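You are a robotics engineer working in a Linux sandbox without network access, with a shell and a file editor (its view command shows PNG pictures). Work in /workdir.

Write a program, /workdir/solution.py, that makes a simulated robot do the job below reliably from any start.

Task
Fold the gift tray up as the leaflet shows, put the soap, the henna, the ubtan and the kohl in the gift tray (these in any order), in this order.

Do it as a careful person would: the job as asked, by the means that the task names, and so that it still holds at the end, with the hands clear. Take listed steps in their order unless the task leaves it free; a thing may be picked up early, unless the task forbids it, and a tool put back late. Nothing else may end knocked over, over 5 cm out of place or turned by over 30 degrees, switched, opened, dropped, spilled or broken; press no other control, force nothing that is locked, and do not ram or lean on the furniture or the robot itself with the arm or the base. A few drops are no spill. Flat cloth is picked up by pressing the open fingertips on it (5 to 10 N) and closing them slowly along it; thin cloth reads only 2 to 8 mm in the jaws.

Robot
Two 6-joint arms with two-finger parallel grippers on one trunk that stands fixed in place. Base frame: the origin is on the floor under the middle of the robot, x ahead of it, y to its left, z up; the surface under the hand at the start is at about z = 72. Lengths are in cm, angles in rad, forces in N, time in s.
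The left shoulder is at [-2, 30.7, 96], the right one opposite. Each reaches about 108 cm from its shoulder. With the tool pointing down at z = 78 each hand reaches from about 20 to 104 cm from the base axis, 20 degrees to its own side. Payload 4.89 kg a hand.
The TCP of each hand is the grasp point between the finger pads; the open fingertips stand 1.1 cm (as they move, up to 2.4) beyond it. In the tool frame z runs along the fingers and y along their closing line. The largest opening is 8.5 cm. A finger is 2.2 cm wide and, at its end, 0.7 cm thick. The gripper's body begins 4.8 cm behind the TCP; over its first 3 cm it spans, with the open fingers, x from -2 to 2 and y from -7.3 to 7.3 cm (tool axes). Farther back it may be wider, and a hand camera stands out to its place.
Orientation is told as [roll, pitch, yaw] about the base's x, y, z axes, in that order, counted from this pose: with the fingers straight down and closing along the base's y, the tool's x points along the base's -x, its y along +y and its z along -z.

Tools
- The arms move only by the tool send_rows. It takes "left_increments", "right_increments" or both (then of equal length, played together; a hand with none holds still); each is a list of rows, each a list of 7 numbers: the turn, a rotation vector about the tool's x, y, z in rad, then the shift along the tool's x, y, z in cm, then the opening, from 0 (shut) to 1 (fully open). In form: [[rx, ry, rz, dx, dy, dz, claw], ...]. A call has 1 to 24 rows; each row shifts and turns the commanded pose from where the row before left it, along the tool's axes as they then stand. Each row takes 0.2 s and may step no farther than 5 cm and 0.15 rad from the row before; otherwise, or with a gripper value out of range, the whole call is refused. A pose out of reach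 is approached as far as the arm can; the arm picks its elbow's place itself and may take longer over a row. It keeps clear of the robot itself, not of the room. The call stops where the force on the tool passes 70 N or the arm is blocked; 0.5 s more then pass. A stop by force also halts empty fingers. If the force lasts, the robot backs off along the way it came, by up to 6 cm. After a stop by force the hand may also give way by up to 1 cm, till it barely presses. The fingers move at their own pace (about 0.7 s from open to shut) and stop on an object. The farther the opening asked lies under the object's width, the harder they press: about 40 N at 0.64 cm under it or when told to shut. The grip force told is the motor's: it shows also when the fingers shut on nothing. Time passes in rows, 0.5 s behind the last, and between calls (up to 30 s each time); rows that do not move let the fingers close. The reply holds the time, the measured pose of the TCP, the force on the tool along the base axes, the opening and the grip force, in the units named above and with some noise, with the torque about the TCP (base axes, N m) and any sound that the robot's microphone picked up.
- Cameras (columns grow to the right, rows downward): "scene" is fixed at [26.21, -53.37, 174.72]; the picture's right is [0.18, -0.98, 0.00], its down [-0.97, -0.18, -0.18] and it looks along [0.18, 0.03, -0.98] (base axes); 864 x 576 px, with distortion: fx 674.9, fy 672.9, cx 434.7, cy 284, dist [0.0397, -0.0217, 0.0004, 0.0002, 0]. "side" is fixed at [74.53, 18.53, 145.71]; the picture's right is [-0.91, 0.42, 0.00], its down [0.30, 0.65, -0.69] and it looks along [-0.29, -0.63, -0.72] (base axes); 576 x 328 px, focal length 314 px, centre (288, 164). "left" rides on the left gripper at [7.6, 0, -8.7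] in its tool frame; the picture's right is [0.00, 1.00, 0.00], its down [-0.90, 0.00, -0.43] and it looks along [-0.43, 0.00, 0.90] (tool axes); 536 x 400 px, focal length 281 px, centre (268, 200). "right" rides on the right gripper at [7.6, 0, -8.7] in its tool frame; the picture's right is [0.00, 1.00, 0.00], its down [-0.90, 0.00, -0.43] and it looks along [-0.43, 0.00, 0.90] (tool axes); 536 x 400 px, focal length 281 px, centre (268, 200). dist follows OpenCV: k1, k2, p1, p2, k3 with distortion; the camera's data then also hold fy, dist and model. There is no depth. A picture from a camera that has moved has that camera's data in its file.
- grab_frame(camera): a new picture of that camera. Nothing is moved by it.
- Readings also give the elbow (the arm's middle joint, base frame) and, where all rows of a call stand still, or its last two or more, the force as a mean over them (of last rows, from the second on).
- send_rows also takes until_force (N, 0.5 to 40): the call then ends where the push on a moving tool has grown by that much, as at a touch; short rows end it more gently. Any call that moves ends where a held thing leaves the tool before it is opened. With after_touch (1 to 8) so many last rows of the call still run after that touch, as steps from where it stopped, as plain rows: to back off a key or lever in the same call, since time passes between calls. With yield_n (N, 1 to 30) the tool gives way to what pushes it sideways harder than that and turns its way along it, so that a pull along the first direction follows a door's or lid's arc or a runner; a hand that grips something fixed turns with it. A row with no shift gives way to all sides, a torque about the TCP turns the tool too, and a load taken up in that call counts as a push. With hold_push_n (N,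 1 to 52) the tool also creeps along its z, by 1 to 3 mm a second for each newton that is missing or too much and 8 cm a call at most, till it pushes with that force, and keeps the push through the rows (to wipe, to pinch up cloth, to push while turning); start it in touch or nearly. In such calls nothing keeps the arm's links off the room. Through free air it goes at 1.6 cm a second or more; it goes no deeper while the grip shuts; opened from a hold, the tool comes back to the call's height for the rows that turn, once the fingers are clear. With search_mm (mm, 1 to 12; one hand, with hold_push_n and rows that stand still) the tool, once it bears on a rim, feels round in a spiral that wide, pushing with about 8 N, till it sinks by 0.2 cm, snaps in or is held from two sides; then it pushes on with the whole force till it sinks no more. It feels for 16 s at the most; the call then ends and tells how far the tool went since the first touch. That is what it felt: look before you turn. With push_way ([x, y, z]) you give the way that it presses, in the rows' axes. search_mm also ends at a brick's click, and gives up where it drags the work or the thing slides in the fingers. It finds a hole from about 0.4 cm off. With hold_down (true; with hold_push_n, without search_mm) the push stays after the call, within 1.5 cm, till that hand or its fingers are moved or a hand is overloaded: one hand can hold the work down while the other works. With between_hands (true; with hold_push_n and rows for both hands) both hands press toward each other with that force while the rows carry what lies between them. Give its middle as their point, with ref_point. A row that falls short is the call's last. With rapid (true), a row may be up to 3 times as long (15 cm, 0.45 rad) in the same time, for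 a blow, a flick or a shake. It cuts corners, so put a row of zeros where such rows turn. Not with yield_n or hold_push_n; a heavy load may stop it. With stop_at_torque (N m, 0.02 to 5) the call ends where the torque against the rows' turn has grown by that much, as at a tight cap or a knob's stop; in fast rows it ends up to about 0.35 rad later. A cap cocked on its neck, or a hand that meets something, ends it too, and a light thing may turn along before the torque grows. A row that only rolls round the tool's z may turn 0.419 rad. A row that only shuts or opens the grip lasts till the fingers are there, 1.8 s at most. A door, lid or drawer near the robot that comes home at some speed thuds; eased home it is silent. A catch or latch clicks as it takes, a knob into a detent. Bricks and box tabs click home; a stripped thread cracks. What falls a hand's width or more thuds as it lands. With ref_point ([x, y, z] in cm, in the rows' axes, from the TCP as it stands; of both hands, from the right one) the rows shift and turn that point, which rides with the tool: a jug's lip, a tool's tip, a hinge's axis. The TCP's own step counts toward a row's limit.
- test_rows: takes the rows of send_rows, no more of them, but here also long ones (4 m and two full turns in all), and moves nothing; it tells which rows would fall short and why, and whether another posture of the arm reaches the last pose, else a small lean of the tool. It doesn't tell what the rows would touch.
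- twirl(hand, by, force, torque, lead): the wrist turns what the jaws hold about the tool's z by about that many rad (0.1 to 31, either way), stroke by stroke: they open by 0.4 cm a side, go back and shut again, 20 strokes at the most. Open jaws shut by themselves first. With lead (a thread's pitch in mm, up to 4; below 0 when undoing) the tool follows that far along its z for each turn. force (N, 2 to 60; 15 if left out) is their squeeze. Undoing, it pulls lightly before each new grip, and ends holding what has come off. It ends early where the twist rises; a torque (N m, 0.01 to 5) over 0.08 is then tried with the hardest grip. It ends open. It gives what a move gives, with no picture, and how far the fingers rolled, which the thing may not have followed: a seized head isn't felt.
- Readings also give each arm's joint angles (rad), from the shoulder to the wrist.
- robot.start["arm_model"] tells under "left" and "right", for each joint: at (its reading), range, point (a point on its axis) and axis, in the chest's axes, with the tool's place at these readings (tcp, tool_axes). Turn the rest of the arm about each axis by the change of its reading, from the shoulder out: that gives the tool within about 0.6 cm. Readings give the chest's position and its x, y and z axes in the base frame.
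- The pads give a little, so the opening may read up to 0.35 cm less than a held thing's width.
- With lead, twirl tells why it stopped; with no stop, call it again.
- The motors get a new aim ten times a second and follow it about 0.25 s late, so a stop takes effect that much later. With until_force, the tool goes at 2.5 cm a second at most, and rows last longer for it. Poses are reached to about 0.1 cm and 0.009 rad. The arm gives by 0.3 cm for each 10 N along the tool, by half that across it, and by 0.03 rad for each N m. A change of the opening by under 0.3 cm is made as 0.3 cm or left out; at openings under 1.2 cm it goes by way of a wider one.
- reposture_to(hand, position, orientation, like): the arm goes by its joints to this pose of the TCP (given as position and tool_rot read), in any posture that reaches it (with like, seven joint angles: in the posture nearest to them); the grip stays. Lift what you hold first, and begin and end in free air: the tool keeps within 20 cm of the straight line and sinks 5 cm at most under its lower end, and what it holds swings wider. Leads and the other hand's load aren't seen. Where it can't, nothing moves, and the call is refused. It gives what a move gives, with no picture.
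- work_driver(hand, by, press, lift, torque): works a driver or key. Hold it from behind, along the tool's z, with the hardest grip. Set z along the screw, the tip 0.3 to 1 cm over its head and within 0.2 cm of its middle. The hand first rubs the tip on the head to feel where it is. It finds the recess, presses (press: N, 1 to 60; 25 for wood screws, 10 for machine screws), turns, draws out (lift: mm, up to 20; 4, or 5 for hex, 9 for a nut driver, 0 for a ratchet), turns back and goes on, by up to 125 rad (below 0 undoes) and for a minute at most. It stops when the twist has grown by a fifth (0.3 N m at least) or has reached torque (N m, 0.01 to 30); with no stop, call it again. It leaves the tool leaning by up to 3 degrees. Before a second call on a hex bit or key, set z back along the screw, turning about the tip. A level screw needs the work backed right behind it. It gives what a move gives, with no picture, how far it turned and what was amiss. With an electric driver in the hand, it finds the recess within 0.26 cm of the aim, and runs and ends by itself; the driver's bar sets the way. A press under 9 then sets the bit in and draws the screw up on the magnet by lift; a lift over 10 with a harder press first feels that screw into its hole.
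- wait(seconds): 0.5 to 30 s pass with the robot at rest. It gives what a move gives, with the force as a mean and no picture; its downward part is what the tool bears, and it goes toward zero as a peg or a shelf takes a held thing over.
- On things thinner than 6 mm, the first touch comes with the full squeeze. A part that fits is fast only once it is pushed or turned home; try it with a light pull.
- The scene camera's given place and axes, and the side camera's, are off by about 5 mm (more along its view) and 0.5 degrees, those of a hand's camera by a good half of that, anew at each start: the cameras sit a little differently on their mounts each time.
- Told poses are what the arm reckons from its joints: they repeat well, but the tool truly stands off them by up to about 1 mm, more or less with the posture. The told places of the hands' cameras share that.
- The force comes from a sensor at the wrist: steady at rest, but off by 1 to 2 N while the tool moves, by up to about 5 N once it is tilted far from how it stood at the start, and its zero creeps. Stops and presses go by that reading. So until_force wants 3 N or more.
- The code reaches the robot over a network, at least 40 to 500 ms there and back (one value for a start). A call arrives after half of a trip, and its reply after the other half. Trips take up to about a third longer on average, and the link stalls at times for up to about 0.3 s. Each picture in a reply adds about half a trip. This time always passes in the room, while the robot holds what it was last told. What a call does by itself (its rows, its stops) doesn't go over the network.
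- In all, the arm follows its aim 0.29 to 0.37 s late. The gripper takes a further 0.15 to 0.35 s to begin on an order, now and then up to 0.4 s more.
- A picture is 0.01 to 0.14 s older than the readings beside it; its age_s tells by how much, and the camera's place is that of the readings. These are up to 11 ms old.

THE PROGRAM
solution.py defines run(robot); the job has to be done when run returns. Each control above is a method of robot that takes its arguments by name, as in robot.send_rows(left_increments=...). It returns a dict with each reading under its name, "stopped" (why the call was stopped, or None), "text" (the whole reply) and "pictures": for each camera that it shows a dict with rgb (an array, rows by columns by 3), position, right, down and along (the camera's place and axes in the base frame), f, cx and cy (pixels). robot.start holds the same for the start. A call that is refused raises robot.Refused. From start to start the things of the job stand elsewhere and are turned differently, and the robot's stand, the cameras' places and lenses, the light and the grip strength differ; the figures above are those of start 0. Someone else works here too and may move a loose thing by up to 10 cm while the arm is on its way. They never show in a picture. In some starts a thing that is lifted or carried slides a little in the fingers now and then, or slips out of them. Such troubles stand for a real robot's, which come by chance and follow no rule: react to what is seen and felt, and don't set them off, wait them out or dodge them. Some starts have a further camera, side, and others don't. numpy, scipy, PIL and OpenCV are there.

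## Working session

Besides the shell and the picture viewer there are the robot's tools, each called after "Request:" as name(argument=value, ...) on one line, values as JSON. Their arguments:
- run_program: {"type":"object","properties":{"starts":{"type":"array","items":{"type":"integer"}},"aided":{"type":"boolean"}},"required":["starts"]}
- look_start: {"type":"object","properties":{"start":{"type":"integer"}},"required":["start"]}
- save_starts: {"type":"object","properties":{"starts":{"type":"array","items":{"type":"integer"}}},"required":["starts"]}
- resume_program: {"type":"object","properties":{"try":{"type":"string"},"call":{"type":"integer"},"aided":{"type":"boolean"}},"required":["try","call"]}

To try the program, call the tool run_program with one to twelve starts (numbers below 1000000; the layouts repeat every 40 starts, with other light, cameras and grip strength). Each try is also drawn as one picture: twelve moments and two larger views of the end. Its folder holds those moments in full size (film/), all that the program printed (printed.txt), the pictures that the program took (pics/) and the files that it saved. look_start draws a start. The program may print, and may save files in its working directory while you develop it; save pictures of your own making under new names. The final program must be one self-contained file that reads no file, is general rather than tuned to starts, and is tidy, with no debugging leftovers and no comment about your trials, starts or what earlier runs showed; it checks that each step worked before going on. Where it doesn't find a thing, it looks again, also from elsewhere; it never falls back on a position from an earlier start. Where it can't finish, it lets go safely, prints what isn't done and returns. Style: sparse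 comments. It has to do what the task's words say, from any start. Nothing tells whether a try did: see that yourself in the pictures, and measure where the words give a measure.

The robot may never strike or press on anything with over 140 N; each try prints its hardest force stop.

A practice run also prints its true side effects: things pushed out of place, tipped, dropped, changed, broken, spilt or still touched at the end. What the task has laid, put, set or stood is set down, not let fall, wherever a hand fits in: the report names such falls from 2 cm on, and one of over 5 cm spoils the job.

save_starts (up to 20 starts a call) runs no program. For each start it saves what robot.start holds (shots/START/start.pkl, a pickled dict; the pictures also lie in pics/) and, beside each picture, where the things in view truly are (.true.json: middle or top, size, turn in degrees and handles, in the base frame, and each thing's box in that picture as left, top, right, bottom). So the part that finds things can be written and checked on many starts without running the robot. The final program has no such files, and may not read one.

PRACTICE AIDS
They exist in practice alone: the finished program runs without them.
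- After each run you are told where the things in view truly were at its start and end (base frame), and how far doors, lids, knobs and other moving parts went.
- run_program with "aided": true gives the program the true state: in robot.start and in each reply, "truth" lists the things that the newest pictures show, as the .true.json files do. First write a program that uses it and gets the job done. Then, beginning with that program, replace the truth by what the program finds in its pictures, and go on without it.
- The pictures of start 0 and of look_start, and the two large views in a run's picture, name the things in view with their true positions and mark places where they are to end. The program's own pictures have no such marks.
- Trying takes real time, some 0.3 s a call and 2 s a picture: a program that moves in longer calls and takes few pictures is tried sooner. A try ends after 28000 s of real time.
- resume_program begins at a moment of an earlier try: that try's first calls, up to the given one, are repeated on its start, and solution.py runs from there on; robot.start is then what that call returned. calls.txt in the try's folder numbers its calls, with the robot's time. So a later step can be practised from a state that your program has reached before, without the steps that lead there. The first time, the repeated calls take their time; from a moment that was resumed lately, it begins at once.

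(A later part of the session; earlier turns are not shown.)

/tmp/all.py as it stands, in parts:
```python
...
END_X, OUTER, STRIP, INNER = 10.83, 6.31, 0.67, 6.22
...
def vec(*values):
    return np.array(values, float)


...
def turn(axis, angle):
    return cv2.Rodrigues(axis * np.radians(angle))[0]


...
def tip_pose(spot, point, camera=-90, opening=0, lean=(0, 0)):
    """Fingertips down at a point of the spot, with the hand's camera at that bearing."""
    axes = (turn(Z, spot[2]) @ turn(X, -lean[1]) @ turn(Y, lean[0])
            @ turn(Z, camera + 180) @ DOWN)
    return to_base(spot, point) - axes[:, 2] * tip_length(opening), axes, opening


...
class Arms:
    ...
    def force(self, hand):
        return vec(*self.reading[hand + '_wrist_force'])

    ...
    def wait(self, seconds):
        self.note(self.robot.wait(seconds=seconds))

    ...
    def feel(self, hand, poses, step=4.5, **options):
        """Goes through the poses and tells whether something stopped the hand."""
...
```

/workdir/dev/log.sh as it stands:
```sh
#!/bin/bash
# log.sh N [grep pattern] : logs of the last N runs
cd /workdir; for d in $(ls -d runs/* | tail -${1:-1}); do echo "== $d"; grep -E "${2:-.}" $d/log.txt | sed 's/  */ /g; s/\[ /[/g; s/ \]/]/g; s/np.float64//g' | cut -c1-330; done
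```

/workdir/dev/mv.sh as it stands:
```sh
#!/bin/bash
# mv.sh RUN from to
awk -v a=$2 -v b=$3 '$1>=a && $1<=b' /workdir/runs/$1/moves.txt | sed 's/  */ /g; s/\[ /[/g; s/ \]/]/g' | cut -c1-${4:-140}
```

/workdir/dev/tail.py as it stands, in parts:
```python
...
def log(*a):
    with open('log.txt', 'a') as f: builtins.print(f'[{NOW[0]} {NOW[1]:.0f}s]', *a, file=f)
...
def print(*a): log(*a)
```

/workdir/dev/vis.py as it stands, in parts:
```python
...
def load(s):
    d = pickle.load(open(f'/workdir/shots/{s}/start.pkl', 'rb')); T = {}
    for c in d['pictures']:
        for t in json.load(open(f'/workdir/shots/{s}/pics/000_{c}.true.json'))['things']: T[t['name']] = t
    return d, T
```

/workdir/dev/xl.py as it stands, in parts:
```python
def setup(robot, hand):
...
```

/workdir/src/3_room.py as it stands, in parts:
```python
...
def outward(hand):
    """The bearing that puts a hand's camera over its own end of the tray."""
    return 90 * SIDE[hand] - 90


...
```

```bash
cd /workdir; cat src/3_room.py
```

```text
PACKING = 'pack', 'right'


class Room:
    """Where everything is, and how much space that leaves."""

    def __init__(self):
        self.table = self.leaflet = self.tray = None
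        self.folds = flat_folds()
        self.goods, self.packed = {}, {}

    def tray_solids(self):
        return [to_base(self.tray, panel) for panel in tray_shape(self.folds)]

    def table_margin(self, points):
        return -box_gap(to_local(self.table, points), np.divide(TABLE_SIZE, 2)).max()

    def gaps(self, points):
        """Distances from the leaflet, the room's walls and the robot's trunk."""
        x, y, z = to_local(self.leaflet, points).T
        face = np.max([0.465 * z - 0.885 * (y + 9.6), 0.18 * z + 0.98 * (y - 9.6), z - 27], 0)
        flank = np.abs(x) - LEAFLET_WIDTH / 2
        leaflet = np.where((face > 0) & (flank > 0), np.hypot(face, flank), np.maximum(face, flank))
        walls = (np.divide(TABLE_SIZE, 2) - to_local(self.table, points)[:, :2]).min(1)
        trunk = box_gap(points - (2.25, 0, 77.7), (14.25, 55.5, 2)) - 0.7
        return np.min([leaflet, walls, trunk], 0)

    def clearance(self, hand, pose, others=None):
        """The arm's least gap to the room, itself and other balls; below 0 if out of reach."""
        q = joints_for(hand, pose)
        if q is None:
            return -9.0
        links = arm_at(hand, q)[2]
        gripper = balls_of(hand_links(pose))
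        balls = np.vstack([balls_of(links[2:]), gripper])
        gap = min((self.gaps(balls[:, :3]) - balls[:, 3]).min(),
                  ball_gap(gripper, balls_of(links[:4])))
        return gap if others is None else min(gap, ball_gap(body_of(hand, pose, q), others))

    def comfort(self, poses, wanted=0.0):
        """0 where one of the poses is barely possible, 1 where all have room to spare."""
        ease = 1.0
        for hand, pose in poses:
            q = joints_for(hand, pose)
            ease = -1 if q is None else min(ease, (q[2] - 0.3) / 0.5, (2.78 - q[2]) / 0.25)
            if ease < wanted:
                return ease
        for hand, pose in poses:
            ease = min(ease, self.clearance(hand, pose) / 3)
            if ease < wanted:
                break
        return ease

    def station_comfort(self, spot, stage, wanted=0.0):
        poses, touches = stage_poses(spot, *stage)
        floor = prism(rectangle(2 * END_X, 2 * WALL_Y), 0, 0)
        ease = min(self.table_margin(to_base(spot, [*floor, *touches])) - 0.4,
                   self.gaps(to_base(spot, self.tray_rim)).min() / 1.5)
        if ease >= wanted:
            ease = min(ease, self.comfort(poses, wanted))
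        if ease >= wanted and stage != PACKING:
            bodies = [np.vstack([body_of(*each) for each in poses if each[0] == hand]) for hand in SIDE]
            ease = min(ease, (ball_gap(*bodies) - 0.5) / 2.5)
        return ease

    def best_station(self, stages):
        """The spot for the tray and the stage that give most comfort for least rearranging."""
        def effort(spot):
            return 0.1 + np.hypot(*(spot - self.tray)[:2]) / 200 + abs(spot[2] - self.tray[2]) / 150

        for stage in stages:
            ease = self.station_comfort(self.tray, stage)
            if ease > 0.5:
                return self.tray, stage, ease
        grid = product(range(-36, 37, 4), np.arange(-21, 6, 1.0), range(-40, 61, 10))
        spots = [moved(self.table, *place) for place in grid]
        best, choice = -0.5, None
        for cost, spot in [(0, self.tray)] + sorted(((effort(s), s) for s in spots),
                                                    key=lambda pair: pair[0]):
            if 0.9 - cost <= best:
                break
            for stage in stages:
                wanted = max(best + cost + 0.01, 0.25)
                ease = self.station_comfort(spot, stage, wanted)
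                route = ease >= wanted and self.route(spot)
                if route:
                    names = self.in_the_way(route, stage)
                    score = min(ease, 0.9) - cost - 0.1 * len(names)
                    if score > best and all(self.clearing_hands(name, route, stage) for name in names):
                        best, choice = score, (spot, stage, ease)
        if choice is None:
            raise Unfinished('there is no place where both hands can work on the tray')
        return choice

    def route(self, goal):
        """Spots along which the tray slides to the goal without meeting the room."""
        least = min(1, self.gaps(to_base(self.tray, self.tray_rim)).min()) - 0.2
        front = vec(*turn(Z, self.table[2])[:2] @ -Y, 0)
        for drop, (shift, spin) in product((0, 3, 6), ((0.5, 0.5), (0.1, 0.9), (0.9, 0.1))):
            via = self.tray + (goal - self.tray) * (shift, shift, spin) + drop * front
            spots = [self.tray]
            for end in (via, goal):
                length, angle = np.hypot(*(end - spots[-1])[:2]), abs(end[2] - spots[-1][2])
                count = 2 * int(max(length / 4, angle / 6)) + 2
                leg = np.linspace(spots[-1], end, count + 1)[1:]
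                # Two fingertips turn the tray only while it slides, so a tight turn zigzags.
                leg[::2] += front * max(0.45 * angle - length, 0) / count
                spots += list(leg)
            if all(self.gaps(to_base(spot, self.tray_rim)).min() > least
                   and self.table_margin(centre(spot)) > 6 for spot in spots):
                return spots
        return []

    def work_gaps(self, points, route, stage):
        """Distances of table points from the sliding tray and from the fingers at work."""
        gaps = []
        for panel in tray_shape(self.folds):
            low, high = panel.min(0), panel.max(0)
            gaps += [box_gap(to_local(spot, points) - (low + high) / 2, (high - low)[:2] / 2)
                     for spot in route]
        for _, pose in stage_poses(route[-1], *stage)[0]:
            gaps += [np.hypot(*(points[:, :2] - ball[:2]).T) - ball[3]
                     for ball in balls_of(hand_links(pose)) if ball[2] - ball[3] < TABLE_Z + 3]
        return np.min(gaps, 0)

    def in_the_way(self, route, stage):
        return [name for name, spot in self.goods.items()
                if self.work_gaps(to_base(spot, rim_of(good_shape(name))), route, stage).min() < 1.5]

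    def free_places(self, name, hand, route, stage, near):
        """Spots where a hand can leave a thing clear of the work to come, best first."""
        places = vec(*[moved(self.table, x, y) for x in range(-56, 53, 3) for y in range(-24, 22, 3)])
        gaps = self.work_gaps(places * (1, 1, 0), route, stage)
        places, gaps = places[gaps > 7], gaps[gaps > 7]
        merit = 3 * np.minimum(gaps, 25) - np.hypot(*(places - near)[:, :2].T)
        rim = rim_of(good_shape(name))
        for wanted, place, yaw in product((0.6, 0.35), places[np.argsort(-merit)], (-90, -45, -135)):
            spot = place + (0, 0, yaw)
            if (self.comfort([(hand, grip_pose(spot, z, OPEN)) for z in (0, 11)], wanted) >= wanted
                    and self.goods_gap(to_base(spot, rim), name) > 3.5):
                yield spot

    def clearing_hands(self, name, route, stage):
        """The hands that can take a thing out of the way and have places to spare for it."""
        spot = self.goods[name]
        hands = {hand for _, hand, _ in self.grips(name, spot)} or SIDE
        return [hand for hand in hands
                if list(islice(self.free_places(name, hand, route, stage, spot), 30, 31))]

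    @property
    def tray_rim(self):
        return tray_rim(tuple(self.folds.items()))

    def goods_gap(self, points, but):
        """Level distance of points from the tray and from all goods but one."""
        gaps = [np.linalg.norm(points[:, None, :2] - to_base(self.tray, self.tray_rim)[:, :2], axis=2).min(),
                box_gap(to_local(self.tray, points), (END_X, WALL_Y)).min()]
        gaps += [good_gap(name, spot, points).min() for name, spot in self.goods.items() if name != but]
        return min(gaps)

    def grips(self, name, spot):
        """Ways to take a thing from above, best first: comfort, hand and the gripped spot."""
        found = []
        tray = np.c_[to_base(self.tray, self.tray_rim), np.zeros(len(self.tray_rim))]
        others = [np.c_[to_base(place, rim), np.zeros(len(rim))] for other, place in self.goods.items()
                  if other != name for rim in [rim_of(good_shape(other))]]
        others = np.vstack([tray[tray[:, 2] > TABLE_Z + 1], *others, (0, 0, 0, 0)])
        for hand, yaw in product(SIDE, range(0, 360, 30 if name in JARS else 180)):
            held = spot + (0, 0, yaw)
            pose = grip_pose(held, 0, GOODS[name][1] + 2)
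            ease = min(self.comfort([(hand, pose), (hand, raised(pose, 10))]),
                       ball_gap(balls_of(hand_links(pose)), others) / 2 + 0.4)
            if ease > 0.15:
                found.append((ease - abs(joints_for(hand, pose)[5]) / 20, hand, held))
        return sorted(found, key=lambda grip: -grip[0])

    def packing_gaps(self, name, places, yaw):
        """The room left for a thing, the fingers and the knuckles at places in the tray."""
        width = GOODS[name][1]
        parts = (good_shape(name), [prism(rectangle(2.2, width + 2.6), 0, 0)],
                 [prism(rectangle(3.6, width + 6.6), 0, 0)])
        thing, fingers, knuckles = (places[:, None] + rim_of(part, 0.5) @ turn(Z, yaw).T for part in parts)
        gaps = [-box_gap(points, np.divide(INSIDE, 2)) for points in (thing, knuckles)]
        gaps += [good_gap(*other, points) for other in self.packed.items() for points in (thing, fingers)]
        return np.hstack(gaps).min(1)

    def place_for(self, name):
        """A thing's own place in the tray or, where that is taken, the nearest free one."""
        own = vec(*PLACES[name])
        if self.packing_gaps(name, own[None], own[2])[0] > -0.1:
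            return own
        places = vec(*product(np.arange(-8, 8.1, 0.2), np.arange(-4.4, 4.5, 0.2), own[2:]))
        choices = []
        for spin in range(-90, 90, 5):
            merit = (np.minimum(self.packing_gaps(name, places, own[2] + spin), 0.2)
                     - np.linalg.norm(places - own, axis=1) / 15 - abs(spin) / 150)
            choices.append((merit.max(), *places[merit.argmax(), :2], own[2] + spin))
        return vec(*max(choices)[1:])


def ball_gap(first, second):
    return (cdist(first[:, :3], second[:, :3]) - first[:, 3:] - second[:, 3]).min()


def rim_of(solids, pitch=1.5):
    """Points along the edges of prisms."""
    return np.vstack([np.linspace(a, b, int(np.linalg.norm(b - a) / pitch) + 1, endpoint=False)
                      for solid in solids for face in np.split(solid, 2)
                      for a, b in zip(face, np.roll(face, 1, 0))])


@lru_cache
def tray_rim(folds):
    return rim_of(tray_shape(dict(folds)))


def grip_pose(spot, height, opening):
    return tip_pose(spot, (0, 0, GRIP_HEIGHT + height), 0, opening)


def look_pose(spot, hand):
    return tip_pose(spot, (10 * SIDE[hand], -1, 20))


def inspect_pose(spot, opening):
    return tip_pose(spot, (0, 2.5, 19), -90, opening)


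def hold_pose(spot, hand, y, height):
    """The holding hand turns its narrow side to the wall that stands or swings in next to it."""
    x, lean, camera = (4.5, 25, -90) if y else (4, 14, outward(hand))
    return tip_pose(spot, (SIDE[hand] * x, y, height), camera, lean=(SIDE[hand] * lean, 0))


def outward(hand):
    """The bearing that puts a hand's camera over its own end of the tray."""
    return 90 * SIDE[hand] - 90


def ear_pose(spot, sx, sy, angle, height=2.5):
    """Shut fingers behind an ear at that angle, leaning so that their tips touch first."""
    c, s = cos_sin(angle)
    behind = 1.1 * abs(c) + 0.75 * abs(s) + CARD / 2
    point = sx * (EAR_X + 4.5 * c + behind * s), sy * (WALL_Y - 4.5 * s + behind * c), height
    return tip_pose(spot, point, lean=(sx * 11 * s, sy * 7 * c))


def stage_poses(spot, kind, hand):
    """The outermost poses of a stage, and the tray points where it touches the table."""
    k = SIDE[hand]
    if kind == 'pack':
        poses = [tip_pose(spot, (x, 0, z), -90, 5) for x in (-6, 6) for z in (1, 12)]
        return list(product(SIDE, [*poses, inspect_pose(spot, OPEN)])), []
    if kind == 'walls':
        touches, holds = [(3.5 * k, sy * 14.2, 0) for sy in (-1, 1)], (-1.8, 1.8)
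        poses = [tip_pose(spot, (5 * k, sy * 14.8, 0)) for sy in (-1, 1)]
        poses += [tip_pose(spot, (3.5 * k, sy * 9.7, 0), outward(hand), OPEN, (0, sy * 3))
                  for sy in (-1, 1)]
    else:
        touches, holds = [(25.5 * k, 0, 0)], (0,)
        poses = [ear_pose(spot, k, sy, angle) for sy in (-1, 1) for angle in (-45, 30, 150)]
        poses += [tip_pose(spot, (20.7 * k, 0, 0), -90, OPEN),
                  tip_pose(spot, (26 * k, 0, 2), outward(hand)),
                  tip_pose(spot, (8.5 * k, 0, 2), outward(hand))]
    poses += [raised(pose, 10) for pose in poses] + [look_pose(spot, hand)]
    return ([(hand, pose) for pose in poses]
            + [(OTHER[hand], hold_pose(spot, OTHER[hand], y, 0)) for y in holds]), touches
```

```bash
cd /workdir; ls runs/047_start63 runs/047_start63/film; sed -n '/\[16[0-9] /,/\[2[0-9][0-9] /p' runs/047_start63/log.txt | cut -c1-220; sed -n '170,176p' runs/047_start63/calls.txt | cut -c1-300; sed -n '196,200p' runs/047_start46/calls.txt | cut -c1-300; grep -h "passed its limit" runs/04[3-6]*/log.txt | cut -c1-200; grep -l "passed its limit" runs/04[3-6]*/log.txt
```

```text
runs/047_start63:
calls.txt
film
film.png
log.txt
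moves.txt
pics
printed.txt
solution.py

runs/047_start63/film:
00_0s.png
01_28s.png
02_68s.png
03_111s.png
04_176s.png
05_254s.png
06_332s.png
07_479s.png
08_636s.png
09_751s.png
10_846s.png
11_970s.png
[161 466s] measure (-1, 1) over 148 84.0 wall 79.0 | bw=80 fw=81 lbe=83 lfe=84 rbe=83 rfe=85
[170 494s] prise left [ 0.27  0.   -0.09]
[173 506s] STOPPED in close_end ['close_end1458', 'move882'] stopped in row 3 (right hand): the force on the tool passed its limit at 70 N (the readings are from after the stop); the commanded pose is now the measured on
[180 521s] station ('end', 'left') stay ease 0.80 goods hkus
[201 597s] SOUND heard: click, click
170 494.2 s send_rows
171 498.2 s send_rows
172 504.8 s send_rows
173 506.1 s send_rows
174 509.1 s send_rows
175 510.8 s send_rows
176 515.9 s send_rows
196 516.9 s send_rows
197 522.4 s send_rows
198 526.4 s send_rows
199 528.2 s send_rows
200 530.6 s send_rows
```

```bash
cd /workdir; dev/mv.sh 047_start63 140 160 170; dev/mv.sh 047_start63 176 200 170; ls runs/047_start63/pics | sed -n '30,60p' | tr '\n' ' '; grep -h "passed" runs/0[34]*/moves.txt | cut -c1-200 | head -20
```

```text
141 travel 928 r tip [13.25 -2.79 15.06] F [0.4 -0.8 0.5] w 2.16 0.1 oF [0. -0. -0.] 
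142 travel 928 r tip [4.05 -0.14 9.87] F [0.8 -0.5 -0.2] w 0.0 18.3 oF [0. -0. -0.] 
143 hold 1069 r tip [4. -0.11 0.99] F [0.7 0.2 0.1] w 0.0 18.2 oF [0. -0. -0.] 
144 hold 1072 r tip [3.99 -0.15 0.45] F [-6.5 -7.4 44.9] w 0.0 15.3 oF [0. 0. -0.] 
145 hold 1079 r tip [3.99 -0.16 0.44] F [-0.4 -0.1 45.4] w 0.0 15.1 oF [1. 0. -0.] 
146 hold 1079 r tip [3.99 -0.16 0.44] F [-0.4 -0.5 45.7] w 0.0 15.2 oF [0. 0. -0.] 
148 travel 928 l tip [-12.71 -10.86 10.] F [-0.2 -0. 0.] w 0.0 17.9 oF [-0. -0. 46.] 
149 turn_ear 1415 l tip [-12.66 -10.83 2.55] F [-0.4 0. 0.3] w 0.0 18.1 oF [-1. -0. 46.] 
150 turn_ear 1416 l tip [-7.49 -2.94 2.54] F [-0.3 0.2 0.5] w 0.0 18.4 oF [-0. 0. 46.] 
152 turn_ear 1419 l tip [-13.19 -2.85 12.08] F [0.5 -0.3 -0.2] w 0.0 18.4 oF [-0. -0. 45.] 
153 travel 928 l tip [-9.95 -1.02 20.01] F [0.1 -0.1 -0.2] w 0.0 18.3 oF [-1. -0. 45.] 
155 travel 928 l tip [-12.75 10.91 10.02] F [0. -0.2 0.1] w 0.0 18.8 oF [-1. -1. 46.] 
156 turn_ear 1415 l tip [-12.64 10.86 2.52] F [-0.3 -0.2 0.6] w 0.0 18.4 oF [-0. -0. 46.] 
157 turn_ear 1416 l tip [-7.48 2.99 2.46] F [-0.5 -1. -0.1] w 0.0 18.7 oF [-0. -0. 46.] 
159 turn_ear 1419 l tip [-13.14 2.8 12.01] F [0.5 -0.2 -0.5] w 0.0 18.8 oF [-0. 0. 45.] 
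160 travel 928 l tip [-9.91 -1.03 19.98] F [0.1 -0.1 -0.4] w 0.0 18.4 oF [-0. 0. 46.] 
176 travel 928 l tip [-68.82 24.1 32.03] F [0.4 -0.4 -0.1] w 0.0 19.9 oF [1. -1. 0.] 
177 travel 928 r tip [0.28 0.64 32.03] F [0.3 -1.7 -0.9] w 8.53 0.0 oF [0. -0. 0.] 
181 travel 928 r tip [31.03 -22.49 31.86] F [0.3 -1.1 -0.8] w 8.53 0.1 oF [0. -0. 0.] 
182 travel 928 l tip [-10.01 -1.11 20.1] F [0.3 -0.4 -0.1] w 0.0 19.2 oF [0. -2. 0.] 
184 travel 928 r tip [13.09 -2.73 15.18] F [0.5 -0.8 0.1] w 2.11 0.0 oF [0. -1. 0.] 
185 travel 928 r tip [3.86 -0.01 10.14] F [0.4 -1.1 -0.2] w 0.0 18.0 oF [0. -0. -0.] 
186 hold 1069 r tip [3.94 0.05 0.99] F [0.6 -0.6 0.1] w 0.0 17.4 oF [-0. -0. 0.] 
187 hold 1072 r tip [3.96 0.04 0.44] F [-6.8 -8.2 44.5] w 0.0 15.0 oF [0. -0. -0.] 
188 hold 1079 r tip [3.96 0.04 0.43] F [-0.8 -0.7 46.] w 0.0 15.6 oF [-0. -0. -0.] 
189 hold 1079 r tip [3.96 0.04 0.43] F [-0.7 -0.7 45.7] w 0.0 14.6 oF [-0. -0. -0.] 
191 travel 928 l tip [-25.99 0.05 13.97] F [0.5 -0.6 0.3] w 0.0 19.3 oF [-1. -1. 46.] 
192 close_end 1457 l tip [-26.02 -0.07 0.3] F [0.1 -0.4 0.2] w 0.0 19.8 oF [-1. -1. 46.] 
193 close_end 1458 l tip [-12.06 -0. 10.8] F [-0.8 -0.4 1.1] w 0.0 15.9 oF [-0. 2. 45.] 
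194 close_end 1460 l tip [-7.89 -0.01 7.26] F [0.4 0.8 3.6] w 0.0 15.1 oF [-0. 1. 46.] 
195 close_end 1462 l tip [-8.96 -0.02 6.19] F [1.1 -0.1 3.2] w 5.47 0.6 oF [-0. 2. 45.] 
196 close_end 1467 l tip [-8.83 -0.04 4.72] F [0.3 0.5 2.4] w 4.56 0.1 oF [-0. 2. 45.] stopped in row 9 (left hand): the held thing left the tool; 
197 close_end 1467 l tip [-10.05 0.06 2.46] F [-1. 0.2 -1.5] w 1.92 19.9 oF [0. 1. 45.] stopped in row 21 (left hand): the held thing left the tool;
198 close_end 1467 l tip [-10.52 0.02 2.73] F [4.5 0.7 -8.9] w 0.92 24.9 oF [-1. 1. 46.] 
199 lock_tabs 1484 l tip [-10.51 0.01 2.72] F [-4.9 -1.6 22.5] w 0.92 24.9 oF [0. -0. 45.] 
200 lock_tabs 1484 l tip [-10.5 0.01 2.68] F [-6.8 -2.1 29.6] w 0.92 25.2 oF [0. 0. 44.] 
016_right.png 026_right.json 026_right.png 050_right.json 050_right.png 058_right.json 058_right.png 080_right.json 080_right.png 086_right.json 086_right.png 087_scene.json 087_scene.png 088_side.json 088_side.png 091_right.json 091_right.png 097_right.json 097_right.png 099_right.json 099_right.png 108_right.json 108_right.png 117_right.json 117_right.png 125_right.json 125_right.png 131_right.json 131_right.png 132_scene.json 132_scene.png 167 close_end 1250 r tip [9.82 0.18 6.53] F [ 2.8 -3.  10.3] w 2.92 3.7 oF [-6. -1.  8.] stopped in row 20 (right hand): the force on the tool passed
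188 close_end 1250 r tip [8.7  0.22 5.98] F [-5.1 -3.4 13.1] w 3.16 2.9 oF [-4. -1.  5.] stopped in row 16 (right hand): the force on the tool passed
209 close_end 1250 r tip [12.2   0.22  5.66] F [ 2.3 -3.8  9.6] w 1.6 0.0 oF [-5. -0.  6.] stopped in row 9 (right hand): the force on the tool passed 
198 close_end 1467 r tip [10.47  0.09  4.52] F [-1.   0.3  3.5] w 4.37 4.6 oF [ 0. -0.  0.] stopped in row 17 (left hand): the force on the tool passed 
173 close_end 1458 l tip [-24.61   0.02   0.08] F [ 0.5 -0.4  0.3] w 0.0 19.6 oF [ 1. -4.  8.] stopped in row 3 (right hand): the force on the tool passed 
```

```bash
cd /workdir; ls runs/047_start63/pics | grep json | sed -n '30,48p' | tr '\n' ' '; for f in runs/047_start63/pics/1[5-9]*_left.json runs/047_start46/pics/{17,18,19,20,21}*_right.json; do python3 -c "
import json,sys; d=json.load(open('$f')); print('$f'[-22:], [round(x,2) for x in d['position']], [round(x,3) for x in d['right']])"; done; dev/log.sh 10 'track moved' | head -60
```

```text
132_scene.json 133_side.json 135_right.json 137_right.json 140_scene.json 141_side.json 144_left.json 148_right.json 150_right.json 156_right.json 163_right.json 169_right.json 172_left.json 180_left.json 188_left.json 196_left.json 215_right.json 216_scene.json 217_side.json t63/pics/172_left.json [37.21, -28.39, 102.95] [-0.342, 0.94, 0.004]
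t63/pics/180_left.json [37.13, -28.33, 103.0] [-0.342, 0.94, 0.004]
t63/pics/188_left.json [36.98, -28.4, 103.16] [-0.346, 0.938, 0.004]
t63/pics/196_left.json [37.07, -28.38, 103.08] [-0.342, 0.94, 0.002]
46/pics/210_right.json [68.8, -26.69, 113.86] [-0.684, 0.73, 0.002]
46/pics/214_right.json [73.78, -37.53, 103.21] [-0.799, 0.602, 0.0]
== runs/047_start46
[19 29s] track moved 1.1 err [0.0, -0.0, -0.3]
[79 187s] track moved 0.7 err [-0.0, -0.1, -0.2]
[224 596s] track moved 1.7 err [1.3, -1.0, -0.7]
[232 610s] track moved 0.1 err [1.4, -1.1, -0.5]
[240 637s] track moved 0.2 err [1.3, -1.0, -0.7]
[248 664s] track moved 0.1 err [1.1, -0.9, -0.7]
[256 692s] track moved 0.1 err [1.1, -0.8, -0.7]
[264 720s] track moved 0.1 err [1.1, -0.9, -0.7]
== runs/047_start48
[19 30s] track moved 1.4 err [-0.2, 0.1, -0.4]
[26 44s] track moved 1.3 err [-0.2, 0.3, 0.7]
[33 59s] track moved 1.1 err [-0.2, 0.1, 0.2]
[40 74s] track moved 1.0 err [-0.2, 0.1, -0.3]
[47 88s] track moved 0.9 err [-0.2, 0.1, -0.0]
[54 103s] track moved 0.9 err [-0.2, 0.1, 0.1]
[61 117s] track moved 0.8 err [-0.2, 0.2, 0.4]
[68 131s] track moved 0.8 err [-0.1, 0.1, -0.4]
[75 146s] track moved 0.8 err [-0.1, 0.1, -0.4]
[82 160s] track moved 0.8 err [-0.1, 0.1, -0.4]
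[89 174s] track moved 0.8 err [-0.1, 0.1, -0.3]
[96 188s] track moved 0.8 err [-0.2, 0.1, -0.1]
[103 203s] track moved 0.7 err [-0.2, 0.2, 0.0]
[128 277s] track moved 0.2 err [-0.3, -0.1, 0.5]
[135 290s] track moved 0.5 err [-0.3, -0.1, 0.8]
[150 343s] track moved 0.1 err [-0.3, -0.0, 0.3]
[150 343s] track moved 0.0 err [-0.3, -0.0, 0.3]
[159 360s] track moved 0.1 err [-0.3, -0.1, 0.2]
[166 377s] track moved 0.1 err [-0.3, -0.0, 0.5]
[173 404s] track moved 0.1 err [-0.3, -0.1, 0.6]
[173 404s] track moved 0.0 err [-0.3, -0.1, 0.6]
[180 430s] track moved 0.1 err [-0.3, -0.0, 0.6]
[180 430s] track moved 0.1 err [-0.4, 0.0, 0.6]
[189 452s] track moved 0.1 err [-0.4, 0.0, 0.3]
[195 466s] track moved 1.7 err [-0.3, -0.1, 0.2]
[197 468s] track moved 0.0 err [-0.3, -0.1, 0.2]
[202 480s] track moved 0.6 err [-0.3, -0.0, -0.2]
[219 535s] track moved 0.1 err [-0.3, 0.2, -1.2]
[329 824s] track moved 2.0 err [-0.2, -0.0, 0.1]
[400 973s] track moved 0.1 err [0.0, 0.3, 0.1]
== runs/047_start49
[37 75s] track moved 1.9 err [0.1, 0.1, -0.3]
[46 100s] track moved 1.3 err [0.2, 0.1, 0.6]
[137 367s] track moved 2.3 err [-0.2, 0.2, -0.0]
[144 382s] track moved 1.0 err [-0.2, 0.1, -0.6]
== runs/047_start51
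[50 111s] track moved 2.5 err [-0.1, 0.1, -0.2]
[57 128s] track moved 1.8 err [-0.1, 0.1, 0.4]
[65 152s] track moved 1.6 err [0.0, 0.2, 0.4]
[96 235s] track moved 0.3 err [-0.3, 0.2, -0.3]
[111 285s] track moved 0.1 err [-0.3, 0.1, -0.0]
[111 285s] track moved 0.0 err [-0.3, 0.1, -0.0]
[119 297s] track moved 0.1 err [-0.3, 0.2, 0.1]
[126 314s] track moved 0.1 err [-0.3, 0.2, -0.2]
[133 340s] track moved 0.1 err [-0.4, 0.2, -0.5]
[133 340s] track moved 0.1 err [-0.4, 0.2, -0.6]
[140 366s] track moved 0.1 err [-0.4, 0.2, -0.8]
[140 366s] track moved 0.0 err [-0.4, 0.2, -0.8]
[149 386s] track moved 0.1 err [-0.3, 0.1, -0.2]
[154 400s] track moved 0.5 err [-0.4, 0.2, -0.2]Traceback (most recent call last):
  File "<string>", line 2, in <module>
    import json,sys; d=json.load(open('runs/047_start46/pics/17*_right.json')); print('runs/047_start46/pics/17*_right.json'[-22:], [round(x,2) for x in d['position']], [round(x,3) for x in d['right']])
                                 ~~~~^^^^^^^^^^^^^^^^^^^^^^^^^^^^^^^^^^^^^^^^
FileNotFoundError: [Errno 2] No such file or directory: 'runs/047_start46/pics/17*_right.json'
Traceback (most recent call last):
  File "<string>", line 2, in <module>
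    import json,sys; d=json.load(open('runs/047_start46/pics/18*_right.json')); print('runs/047_start46/pics/18*_right.json'[-22:], [round(x,2) for x in d['position']], [round(x,3) for x in d['right']])
                                 ~~~~^^^^^^^^^^^^^^^^^^^^^^^^^^^^^^^^^^^^^^^^
FileNotFoundError: [Errno 2] No such file or directory: 'runs/047_start46/pics/18*_right.json'
Traceback (most recent call last):
  File "<string>", line 2, in <module>
    import json,sys; d=json.load(open('runs/047_start46/pics/19*_right.json')); print('runs/047_start46/pics/19*_right.json'[-22:], [round(x,2) for x in d['position']], [round(x,3) for x in d['right']])
                                 ~~~~^^^^^^^^^^^^^^^^^^^^^^^^^^^^^^^^^^^^^^^^
FileNotFoundError: [Errno 2] No such file or directory: 'runs/047_start46/pics/19*_right.json'
Traceback (most recent call last):
  File "<string>", line 2, in <module>
    import json,sys; d=json.load(open('runs/047_start46/pics/20*_right.json')); print('runs/047_start46/pics/20*_right.json'[-22:], [round(x,2) for x in d['position']], [round(x,3) for x in d['right']])
                                 ~~~~^^^^^^^^^^^^^^^^^^^^^^^^^^^^^^^^^^^^^^^^
FileNotFoundError: [Errno 2] No such file or directory: 'runs/047_start46/pics/20*_right.json'
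```

```bash
cd /workdir; for f in runs/047_start63/pics/{196,22*}_left.json runs/047_start46/pics/2[1-6]*_right.json; do python3 -c "
import json,sys; d=json.load(open('$f')); print('$f'[-22:], [round(x,2) for x in d['position']], [round(x,3) for x in d['right']])"; done; ls runs/047_start63/pics | grep -E '^2[12].*png' | tr '\n' ' '; ls runs/047_start46/pics | grep -E '^2[1-7].*png' | tr '\n' ' '; cat runs/047_start63/printed.txt | head
```

```text
t63/pics/196_left.json [37.07, -28.38, 103.08] [-0.342, 0.94, 0.002]
t63/pics/220_left.json [36.97, -28.82, 103.25] [-0.342, 0.94, 0.001]
t63/pics/228_left.json [36.92, -28.75, 103.29] [-0.342, 0.94, -0.0]
46/pics/210_right.json [68.8, -26.69, 113.86] [-0.684, 0.73, 0.002]
46/pics/214_right.json [73.78, -37.53, 103.21] [-0.799, 0.602, 0.0]
46/pics/220_right.json [73.72, -37.43, 103.3] [-0.799, 0.601, -0.001]
46/pics/245_right.json [68.76, -26.71, 113.88] [-0.682, 0.732, -0.002]
46/pics/249_right.json [73.47, -37.22, 103.29] [-0.793, 0.609, -0.003]
46/pics/255_right.json [73.35, -37.16, 103.29] [-0.793, 0.609, -0.004]
46/pics/266_right.json [73.49, -37.12, 103.13] [-0.795, 0.607, -0.004]
215_right.png 216_scene.png 217_side.png 220_left.png 228_left.png 210_right.png 211_scene.png 212_side.png 214_right.png 220_right.png 245_right.png 246_scene.png 247_side.png 249_right.png 255_right.png 266_right.png 275_right.png 
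```

```bash
cd /workdir; cat dev/xl.py dev/x2.py dev/build.sh; cat dev/ed.py
```

```text
def setup(robot, hand):
    job = Job(robot); arms, room = job.arms, job.room
    for c in (hand, 'scene'): arms.view(c)
    t = TRUTH['gift tray']; room.tray = vec(*t['centre'][:2], wrap(t['yaw'] + 60, 180) - 60)
    def show(tag, *cams):
        a = {}
        for c in cams or (hand,):
            robot.grab_frame(camera=c); a.update({''.join(w[0] for w in n.split()[2:]): t['now'] for n, t in FRESH.items() if 'now' in t})
        T = turn(Z, room.tray[2])
        log(tag, 'tip', to_local(room.tray, arms.tip(hand)), 'F', (arms.force(hand) @ T).round(1), 'w', arms.reading[hand + '_opening'], arms.reading[hand + '_finger_force'], '|', ' '.join(f'{n}={v:.0f}' for n, v in sorted(a.items()) if n[0] == hand[0]))
    return job, arms, room, show

def real_run(robot):
    hand = 'right' if robot.start['right_opening'] > 3 else 'left'; k = SIDE[hand]
    job, arms, room, show = setup(robot, hand)
    x0 = abs(to_local(room.tray, arms.tip(hand))[0]) + 1.8; y0 = to_local(room.tray, arms.tip(hand))[1]; log('crease', x0, y0)
    def jaws(outer, z, opening): return tip_pose(room.tray, (k * (x0 + outer - opening / 2), y0, z), -90, opening)
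    arms.aim[hand] = (jaws(0.9, 6, 5.4)[0], arms.pose(hand)[1], 5.4)
    show('start', hand, OTHER[hand])
    for stop in ((0.3, 5.5, 5), (0.2, 4.5, 4.4), (0.2, 3.2, 3.8), (0.2, 2, 3.3), (0.2, 2.2, 2.6), (0.2, 2.45, 2), (0.2, 2.7, 1.4), (0.15, 3.1, 0.8), (-0.2, 3.1, 0)):
        arms.move(hand, [jaws(*stop)] * 4)
    show('pinched')
    for z in (2.2, 1.6, 1.2, 0.8, 0.4):
        arms.move(hand, [jaws(-0.3, z, 0)], 0.15); show(z, hand)
    arms.wait(5); show('dwell')
    arms.move(hand, [jaws(-0.3, 1.7, 0)], 0.15); show('eased', hand)
    arms.move(hand, [jaws(1.5, 1.7, 3.6)] * 5)
    arms.move(hand, [jaws(1.5, 10, 3.6)], 2); show('up', hand)
    arms.move(hand, [jaws(-0.6, 10, 0)] * 5 + [jaws(-0.6, 7.2, 0)])
    for z in (6.6, 6.3, 6.0, 5.7, 5.4, 5.1, 4.8, 7.5):
        arms.move(hand, [jaws(-0.6, z, 0)], 0.15); show(z)
#!/bin/bash
cd /workdir; cat src/*.py $(for a in "$@"; do echo dev/$a.py; done) > solution.py; python -c "import ast;ast.parse(open('/workdir/solution.py').read())"
def sub(p,*pairs):
    p='/workdir/'+p; s=open(p).read()
    for a,b in pairs:
        if isinstance(a,tuple): a=s[s.index(a[0]):s.index(a[1],s.index(a[0])) if a[1] else None]
        assert s.count(a)==1,(p,a,s.count(a))
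        s=s.replace(a,b)
    open(p,'w').write(s)
```

```bash
cd /workdir
cat > dev/x3.py <<'E'

def real_run(robot):
    job, arms, room, show = setup(robot, 'left')
    def st(tag):
        r = arms.reading
        log(tag, r['t'], r['right_position'], r['right_tool_rot'], r['right_wrist_force'], r['right_torque'], r['right_opening'], r['right_finger_force'], r['stopped'])
    st('start')
    for i in range(10):
        arms.wait(0.5); st('wait')
    for i in range(12):
        arms.wait(30); st('long')
E
dev/build.sh tail xl x3
```

```text
(no output)
```

Request:
resume_program(try="047_start63", call=172, aided=true)

```text
start 63: the program ran to its end; ended at 890 s after 24 calls; force stops 0; side effects: gift tray is still touched; picture: runs/048_start63/film.png
truly, at the start (base frame, cm): gift tray middle [47.3, -51.3, 72.1], turned -70.0 degrees; soap middle [54.4, -17.4, 73.3], turned 23.0 degrees; gift tray inside top [47.7, -51.2, 72.3], turned -70.0 degrees; henna middle [50.9, -85.7, 73.1], turned -18.0 degrees; ubtan middle [68.3, -14.0, 73.5], turned 177.0 degrees; kohl middle [40.4, -80.9, 73.1], turned -52.0 degrees; gift tray right front ear middle [42.7, -67.3, 72.1], turned to 0.0 degrees (shut 90.0, open 0.0)
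truly, at the end (base frame, cm): gift tray middle [48.6, -35.0, 72.1], turned -70.0 degrees; soap middle [79.4, -8.7, 73.3], turned 0.0 degrees; gift tray inside top [49.0, -34.8, 72.3], turned -70.0 degrees; henna middle [50.9, -85.7, 73.1], turned -18.0 degrees; ubtan middle [68.3, -14.0, 73.5], turned 177.0 degrees; kohl middle [40.4, -80.9, 73.1], turned -52.0 degrees; gift tray left inner wall middle [41.6, -15.3, 72.7], turned to 0.6 degrees (shut 90.0, open 0.0); gift tray right front ear middle [48.4, -46.5, 75.6], turned to 84.7 degrees (shut 90.0, open 0.0); gift tray right back ear middle [56.3, -43.7, 75.7], turned to 83.2 degrees (shut 90.0, open 0.0); gift tray front wall middle [41.9, -37.4, 75.3], turned to 81.0 degrees (shut 90.0, open 0.0); gift tray back wall middle [55.4, -32.5, 75.3], turned to 79.8 degrees (shut 90.0, open 0.0); gift tray left wall top middle [42.7, -18.5, 72.2], turned to 7.4 degrees (shut 90.0, open 0.0); gift tray right outer wall middle [53.4, -48.2, 72.2], turned to 0.0 degrees (shut 90.0, open 0.0); gift tray left outer wall middle [43.9, -21.8, 72.2], turned to 0.0 degrees (shut 90.0, open 0.0); gift tray right wall top middle [54.6, -51.4, 72.2], turned to -0.0 degrees (shut 90.0, open 0.0); gift tray left front ear middle [41.0, -26.2, 75.6], turned to 83.6 degrees (shut 90.0, open 0.0)
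truly, parts that move: gift tray right front ear turns from 90 (shut) to 0 (open) degrees: 0 at the start, -20 to 144 on the way, 84.7 at the end; gift tray back wall turns from 90 (shut) to 0 (open) degrees: 0 at the start, 0 to 141.9 on the way, 79.8 at the end; gift tray front wall turns from 90 (shut) to 0 (open) degrees: 0 at the start, 0 to 143.6 on the way, 81 at the end; gift tray right outer wall turns from 90 (shut) to 0 (open) degrees: 0 at the start, 0 to 0 on the way, 0 at the end; gift tray left outer wall turns from 90 (shut) to 0 (open) degrees: 0 at the start, 0 to 7.2 on the way, 0 at the end; gift tray right back ear turns from 90 (shut) to 0 (open) degrees: 0 at the start, -14.6 to 141.5 on the way, 83.2 at the end; gift tray left back ear turns from 90 (shut) to 0 (open) degrees: 0 at the start, -14.6 to 140.7 on the way, 83 at the end; gift tray right wall top turns from 90 (shut) to 0 (open) degrees: 0 at the start, 0 to 0 on the way, -0 at the end
```

```bash
cd /workdir; dev/log.sh 1
```

```text
== runs/048_start63
[2 505s] start 504.8 [49.91, -39.13, 74.8] [-0.006, -0.227, 1.922] [-0.4, -0.2, 45.6] [-0.18, -0.12, -0.02] 0.0 15.2 None
[3 507s] wait 507.3 [49.91, -39.13, 74.8] [-0.006, -0.227, 1.922] [-0.4, -0.3, 45.5] [-0.16, -0.13, -0.03] 0.0 14.4 None
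[4 509s] wait 508.8 [49.91, -39.13, 74.8] [-0.006, -0.227, 1.922] [-0.3, -0.4, 45.5] [-0.13, -0.12, -0.03] 0.0 14.7 None
[5 510s] wait 510.1 [49.91, -39.13, 74.8] [-0.006, -0.227, 1.922] [-0.3, -0.4, 45.5] [-0.15, -0.12, -0.03] 0.0 14.5 None
[6 512s] wait 511.5 [49.92, -39.13, 74.8] [-0.006, -0.227, 1.922] [-0.1, -0.2, 45.4] [-0.17, -0.1, -0.02] 0.0 14.9 None
[7 513s] wait 512.9 [49.92, -39.13, 74.8] [-0.006, -0.227, 1.922] [-0.1, 0.0, 45.6] [-0.18, -0.08, -0.03] 0.0 14.7 None
[8 514s] wait 514.2 [49.92, -39.13, 74.8] [-0.006, -0.227, 1.922] [-0.3, 0.0, 45.5] [-0.19, -0.13, -0.02] 0.0 15.0 None
[9 516s] wait 515.6 [49.92, -39.13, 74.8] [-0.006, -0.227, 1.922] [-0.4, -0.1, 45.6] [-0.16, -0.14, -0.03] 0.0 15.0 None
[10 517s] wait 517.0 [49.92, -39.13, 74.8] [-0.006, -0.227, 1.922] [-0.4, -0.2, 45.3] [-0.15, -0.14, -0.02] 0.0 15.1 None
[11 518s] wait 518.4 [49.92, -39.13, 74.8] [-0.006, -0.227, 1.922] [-0.3, 0.0, 45.4] [-0.19, -0.12, -0.03] 0.0 14.9 None
[12 520s] wait 519.8 [49.92, -39.13, 74.8] [-0.006, -0.227, 1.922] [-0.4, -0.2, 45.5] [-0.17, -0.13, -0.03] 0.0 15.2 None
[13 551s] long 550.6 [49.92, -39.13, 74.8] [-0.006, -0.227, 1.922] [-0.4, -0.2, 45.4] [-0.18, -0.13, -0.02] 0.0 15.0 None
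[14 582s] long 581.5 [49.92, -39.13, 74.8] [-0.006, -0.227, 1.922] [-0.4, -0.4, 45.4] [-0.13, -0.13, -0.03] 0.0 14.9 None
[15 612s] long 612.4 [49.92, -39.13, 74.8] [-0.006, -0.227, 1.922] [-0.6, -0.6, 45.2] [-0.11, -0.17, -0.05] 0.0 14.8 None
[16 643s] long 643.3 [49.92, -39.13, 74.8] [-0.006, -0.227, 1.922] [-0.2, -0.5, 45.4] [-0.14, -0.13, -0.04] 0.0 14.5 None
[17 674s] long 674.1 [49.92, -39.13, 74.8] [-0.006, -0.227, 1.922] [0.2, -0.6, 45.1] [-0.12, -0.06, -0.03] 0.0 15.5 None
[18 705s] long 705.0 [49.92, -39.13, 74.8] [-0.006, -0.227, 1.922] [0.3, -0.6, 44.9] [-0.1, -0.05, -0.01] 0.0 14.7 None
[19 736s] long 735.9 [49.92, -39.13, 74.8] [-0.006, -0.227, 1.922] [0.3, -0.6, 45.1] [-0.11, -0.06, -0.03] 0.0 15.4 None
[20 767s] long 766.8 [49.92, -39.13, 74.8] [-0.006, -0.227, 1.922] [0.3, -0.5, 45.0] [-0.12, -0.06, -0.02] 0.0 15.4 None
[21 798s] long 797.7 [49.92, -39.13, 74.8] [-0.006, -0.227, 1.922] [0.1, -0.4, 44.9] [-0.14, -0.07, -0.02] 0.0 15.1 None
[22 828s] long 828.5 [49.92, -39.13, 74.8] [-0.006, -0.227, 1.922] [0.0, -0.4, 44.8] [-0.13, -0.1, -0.04] 0.0 15.0 None
[23 859s] long 859.4 [49.92, -39.13, 74.8] [-0.006, -0.227, 1.922] [0.2, -0.3, 45.0] [-0.15, -0.07, -0.03] 0.0 14.6 None
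[24 890s] long 890.3 [49.92, -39.13, 74.8] [-0.006, -0.227, 1.922] [0.2, -0.6, 45.2] [-0.12, -0.1, -0.05] 0.0 15.2 None
[24 890s] END
```

```bash
cd /workdir; cat > dev/x3.py <<'E'

def real_run(robot):
    hand = 'left'; k = -1
    job, arms, room, show = setup(robot, hand)
    tray = room.tray; crease = vec(k * END_X + 0.27, 0, -0.09)
    def tip(u, z): return tip_pose(tray, crease + (k * u, 0, z), outward(hand))
    show('start')
    p0 = arms.aim[hand]
    for d in (0.4, 0.7, 0.9, 1.1, 1.3, 1.5, 1.6):
        arms.feel(hand, [(p0[0] + turn(Z, tray[2]) @ X * d, p0[1], 0)]); show(d); log('   holder', arms.force('right') @ turn(Z, tray[2]), arms.reading['stopped'])
E
dev/build.sh tail xl x3
```

```text
(no output)
```

Request:
resume_program(try="047_start63", call=172, aided=true)

```text
start 63: the program ran to its end; ended at 519 s after 17 calls; force stops 0; side effects: gift tray is still touched; gift tray left inner is still touched; picture: runs/049_start63/film.png
truly, at the start (base frame, cm): gift tray middle [47.3, -51.3, 72.1], turned -70.0 degrees; soap middle [54.4, -17.4, 73.3], turned 23.0 degrees; gift tray inside top [47.7, -51.2, 72.3], turned -70.0 degrees; henna middle [50.9, -85.7, 73.1], turned -18.0 degrees; ubtan middle [68.3, -14.0, 73.5], turned 177.0 degrees; kohl middle [40.4, -80.9, 73.1], turned -52.0 degrees; gift tray right front ear middle [42.7, -67.3, 72.1], turned to 0.0 degrees (shut 90.0, open 0.0)
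truly, at the end (base frame, cm): gift tray middle [48.6, -35.0, 72.1], turned -70.0 degrees; soap middle [79.4, -8.7, 73.3], turned 0.0 degrees; henna middle [50.9, -85.7, 73.1], turned -18.0 degrees; ubtan middle [68.3, -14.0, 73.5], turned 177.0 degrees; kohl middle [40.4, -80.9, 73.1], turned -52.0 degrees; gift tray left inner wall middle [41.6, -15.3, 72.6], turned to 0.3 degrees (shut 90.0, open 0.0); gift tray right front ear middle [48.3, -46.5, 75.6], turned to 84.8 degrees (shut 90.0, open 0.0); gift tray left wall top middle [42.7, -18.5, 72.2], turned to 7.4 degrees (shut 90.0, open 0.0); gift tray right back ear middle [56.3, -43.7, 75.7], turned to 83.3 degrees (shut 90.0, open 0.0); gift tray front wall middle [41.9, -37.4, 75.3], turned to 81.0 degrees (shut 90.0, open 0.0); gift tray back wall middle [55.4, -32.5, 75.3], turned to 79.9 degrees (shut 90.0, open 0.0); gift tray right outer wall middle [53.4, -48.2, 72.2], turned to 0.0 degrees (shut 90.0, open 0.0); gift tray left outer wall middle [43.9, -21.8, 72.1], turned to -0.0 degrees (shut 90.0, open 0.0); gift tray right wall top middle [54.6, -51.4, 72.2], turned to -0.0 degrees (shut 90.0, open 0.0); gift tray left front ear middle [41.0, -26.2, 75.6], turned to 83.6 degrees (shut 90.0, open 0.0); gift tray left back ear middle [49.0, -23.3, 75.6], turned to 83.0 degrees (shut 90.0, open 0.0)
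truly, parts that move: gift tray right front ear turns from 90 (shut) to 0 (open) degrees: 0 at the start, 0 to 84.8 on the way, 84.8 at the end; gift tray left inner wall turns from 90 (shut) to 0 (open) degrees: 0.7 at the start, 0.3 to 0.7 on the way, 0.3 at the end; gift tray right back ear turns from 90 (shut) to 0 (open) degrees: 83.3 at the start, 83.3 to 83.3 on the way, 83.3 at the end; gift tray front wall turns from 90 (shut) to 0 (open) degrees: 81 at the start, 81 to 81 on the way, 81 at the end; gift tray back wall turns from 90 (shut) to 0 (open) degrees: 79.9 at the start, 79.9 to 79.9 on the way, 79.9 at the end; gift tray left wall top turns from 90 (shut) to 0 (open) degrees: 7.5 at the start, 7.3 to 7.6 on the way, 7.4 at the end; gift tray right outer wall turns from 90 (shut) to 0 (open) degrees: 0 at the start, 0 to 0 on the way, 0 at the end; gift tray left outer wall turns from 90 (shut) to 0 (open) degrees: 0.1 at the start, -0 to 0.2 on the way, -0 at the end
```

```bash
cd /workdir; dev/log.sh 1; grep -h "prise" runs/04[4-7]*/log.txt | sed 's/.*prise //; s/  */ /g' | awk '$0 ~ / 0\. /' | tr '\n' ';' | cut -c1-2500
```

```text
== runs/049_start63
[3 505s] start tip [-26.03 0.11 0.2] F [0.5 -0.4 0.2] w 0.0 19.3 | lbe=83 lfe=84 liw=1 low=0 lwt=8
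[5 508s] 0.4 tip [-25.64 0.11 0.16] F [0.1 -0.5 0.3] w 0.0 19.3 | lbe=83 lfe=84 liw=1 low=0 lwt=8
[5 508s] holder [0.09 -0.35 45.6] None
[7 510s] 0.7 tip [-25.36 0.16 0.21] F [0.1 -0.4 -0.2] w 0.0 19.5 | lbe=83 lfe=84 liw=1 low=0 lwt=8
[7 510s] holder [-0.01 -0.32 45.4] None
[9 511s] 0.9 tip [-25.12 0.12 0.25] F [-0. -0.4 0.2] w 0.0 19.7 | lbe=83 lfe=84 liw=1 low=0 lwt=8
[9 511s] holder [0.06 -0.13 45.5] None
[11 513s] 1.1 tip [-24.98 0.07 0.18] F [-1.6 -1.2 0.2] w 0.0 15.4 | lbe=83 lfe=84 liw=1 low=0 lwt=8
[11 513s] holder [0.19 -0.07 45.3] None
[13 515s] 1.3 tip [-24.95 0.1 0.08] F [-7.9 -1.4 0.8] w 0.0 15.7 | lbe=83 lfe=84 liw=0 low=-0 lwt=7
[13 515s] holder [0.25 -0.2 45.2] None
[15 517s] 1.5 tip [-24.95 0.1 0.07] F [-11.2 -0.8 1.3] w 0.0 15.4 | lbe=83 lfe=84 liw=0 low=-0 lwt=7
[15 517s] holder [0.88 -0.21 45.2] None
[17 518s] 1.6 tip [-24.94 0.1 0.1] F [-14.9 -3.2 1.9] w 0.0 15.2 | lbe=83 lfe=84 liw=0 low=-0 lwt=7
[17 518s] holder [0.87 -0.53 44.5] None
[17 518s] END
right [ 0. 0.18 -0.02];right [ 0. 0.04 -0.03];left [ 0.29 0. -0.01];right [-0.15 0. -0.02];right [ 0. -0.05 -0.1 ];right [ 0. 0.04 -0.16];left [ 0.04 0. -0.01];right [-0.06 0. -0.13];left [ 0. 0.03 -0.03];left [ 0. 0.06 -0.05];right [-0.2 0. -0.03];left [ 0.22 0. -0.03];left [0. 0.19 0. ];left [ 0. 0.04 -0.01];right [-0.05 0. -0.08];left [ 0.21 0. -0.05];right [ 0. 0.09 -0.03];right [ 0. 0.14 -0.05];left [ 0.1 0. -0.03];right [-0.13 0. -0.04];right [ 0. 0.13 -0.05];right [ 0. 0.15 -0.11];left [ 0. -0.02 -0.03];left [ 0. 0.15 -0.05];right [-0.22 0. -0.09];left [0.12 0. 0. ];left [ 0. -0.06 -0.04];left [ 0. -0.01 -0.06];right [-0.01 0. -0.01];left [ 0.17 0. -0.07];right [ 0. -0.08 0.01];right [ 0. -0.07 0.02];right [ 0. 0.02 -0.07];right [ 0. -0.01 -0.08];right [ 0. -0.11 -0.08];right [ 0. -0.08 -0.09];left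 [ 0. -0.13 0. ];left [ 0. -0. 0.05];right [-0.13 0. -0.05];left [0.19 0. 0.02];left [ 0. -0.03 -0.05];left [ 0. -0.03 -0.1 ];right [-0.07 0. -0.02];left [ 0.11 0. -0.08];left [ 0. -0.09 -0.02];left [ 0. -0.1 -0.03];right [-0.21 0. 0.03];left [-0.02 0. -0.03];left [ 0. -0.05 -0.1 ];left [ 0. 0.12 -0.11];right [ 0. 0.06 -0.08];right [ 0. 0.22 -0.11];right [ 0. -0.01 -0.03];right [ 0. -0.08 -0.03];left [ 0.34 0. -0.08];right [-0.13 0. -0.06];right [ 0. 0.1 -0.05];right [ 0. 0.25 -0.03];left [ 0.22 0. -0.07];right [-0. 0. -0.05];left [ 0. 0.07 -0.04];left [ 0. 0.13 -0.05];right [-0.14 0. -0.09];left [0.17 0. 0. ];right [ 0. -0.01 -0.1 ];right [ 0. 0.03 -0.09];left [ 0.03 0. -0.07];right [-0.16 0. -0.11];right [ 0. 0.1 -0.08];right [ 0. 0.25 -0.12];left [ 0.33 0. -0.07];right [-0.08 0. -0.14];left [ 0. -0.09 -0.01];right [-0.07 0. 0.05];left [ 0.18 0. -0.01];left [ 0. 0.02 -0.03];left [ 0. 0.25 -0.07];right [-0.03 0. -0.13];left [ 0.2 0. -0.06];right [ 0. 0.04 -0.06];right [ 0. 0.09 -0.06];left [0.19 0. 0.05];right [ 0.05 0. -0.05];left [ 0. -0.01 -0.05];left [ 0. 0.02 -0.11];right [-0.04 0. -0.04];left [ 0.27 0. -0.07];right [ 0. 0.05 -0.03];right [ 0. 0.03 -0.05];left [ 0.27 0. -0.09];right [ 0.04 0. -0.03];left [ 0. 0.06 -0.02];left [ 0. 0.21 -0.06];right [-0.1 0. -0.06];left [ 0.15 0. -0.06];left [ 0. -0.01 -0.06];left [ 0. -0.04 -0.03];right [-0.06 0. -0.04];left [ 0.09 0. -0.03];left [ 0. 0.1 -0.05];left [ 0. 0.19 -0.05];right [-0.09 0. -0.07];left [ 0.18 0. -0.02];
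```

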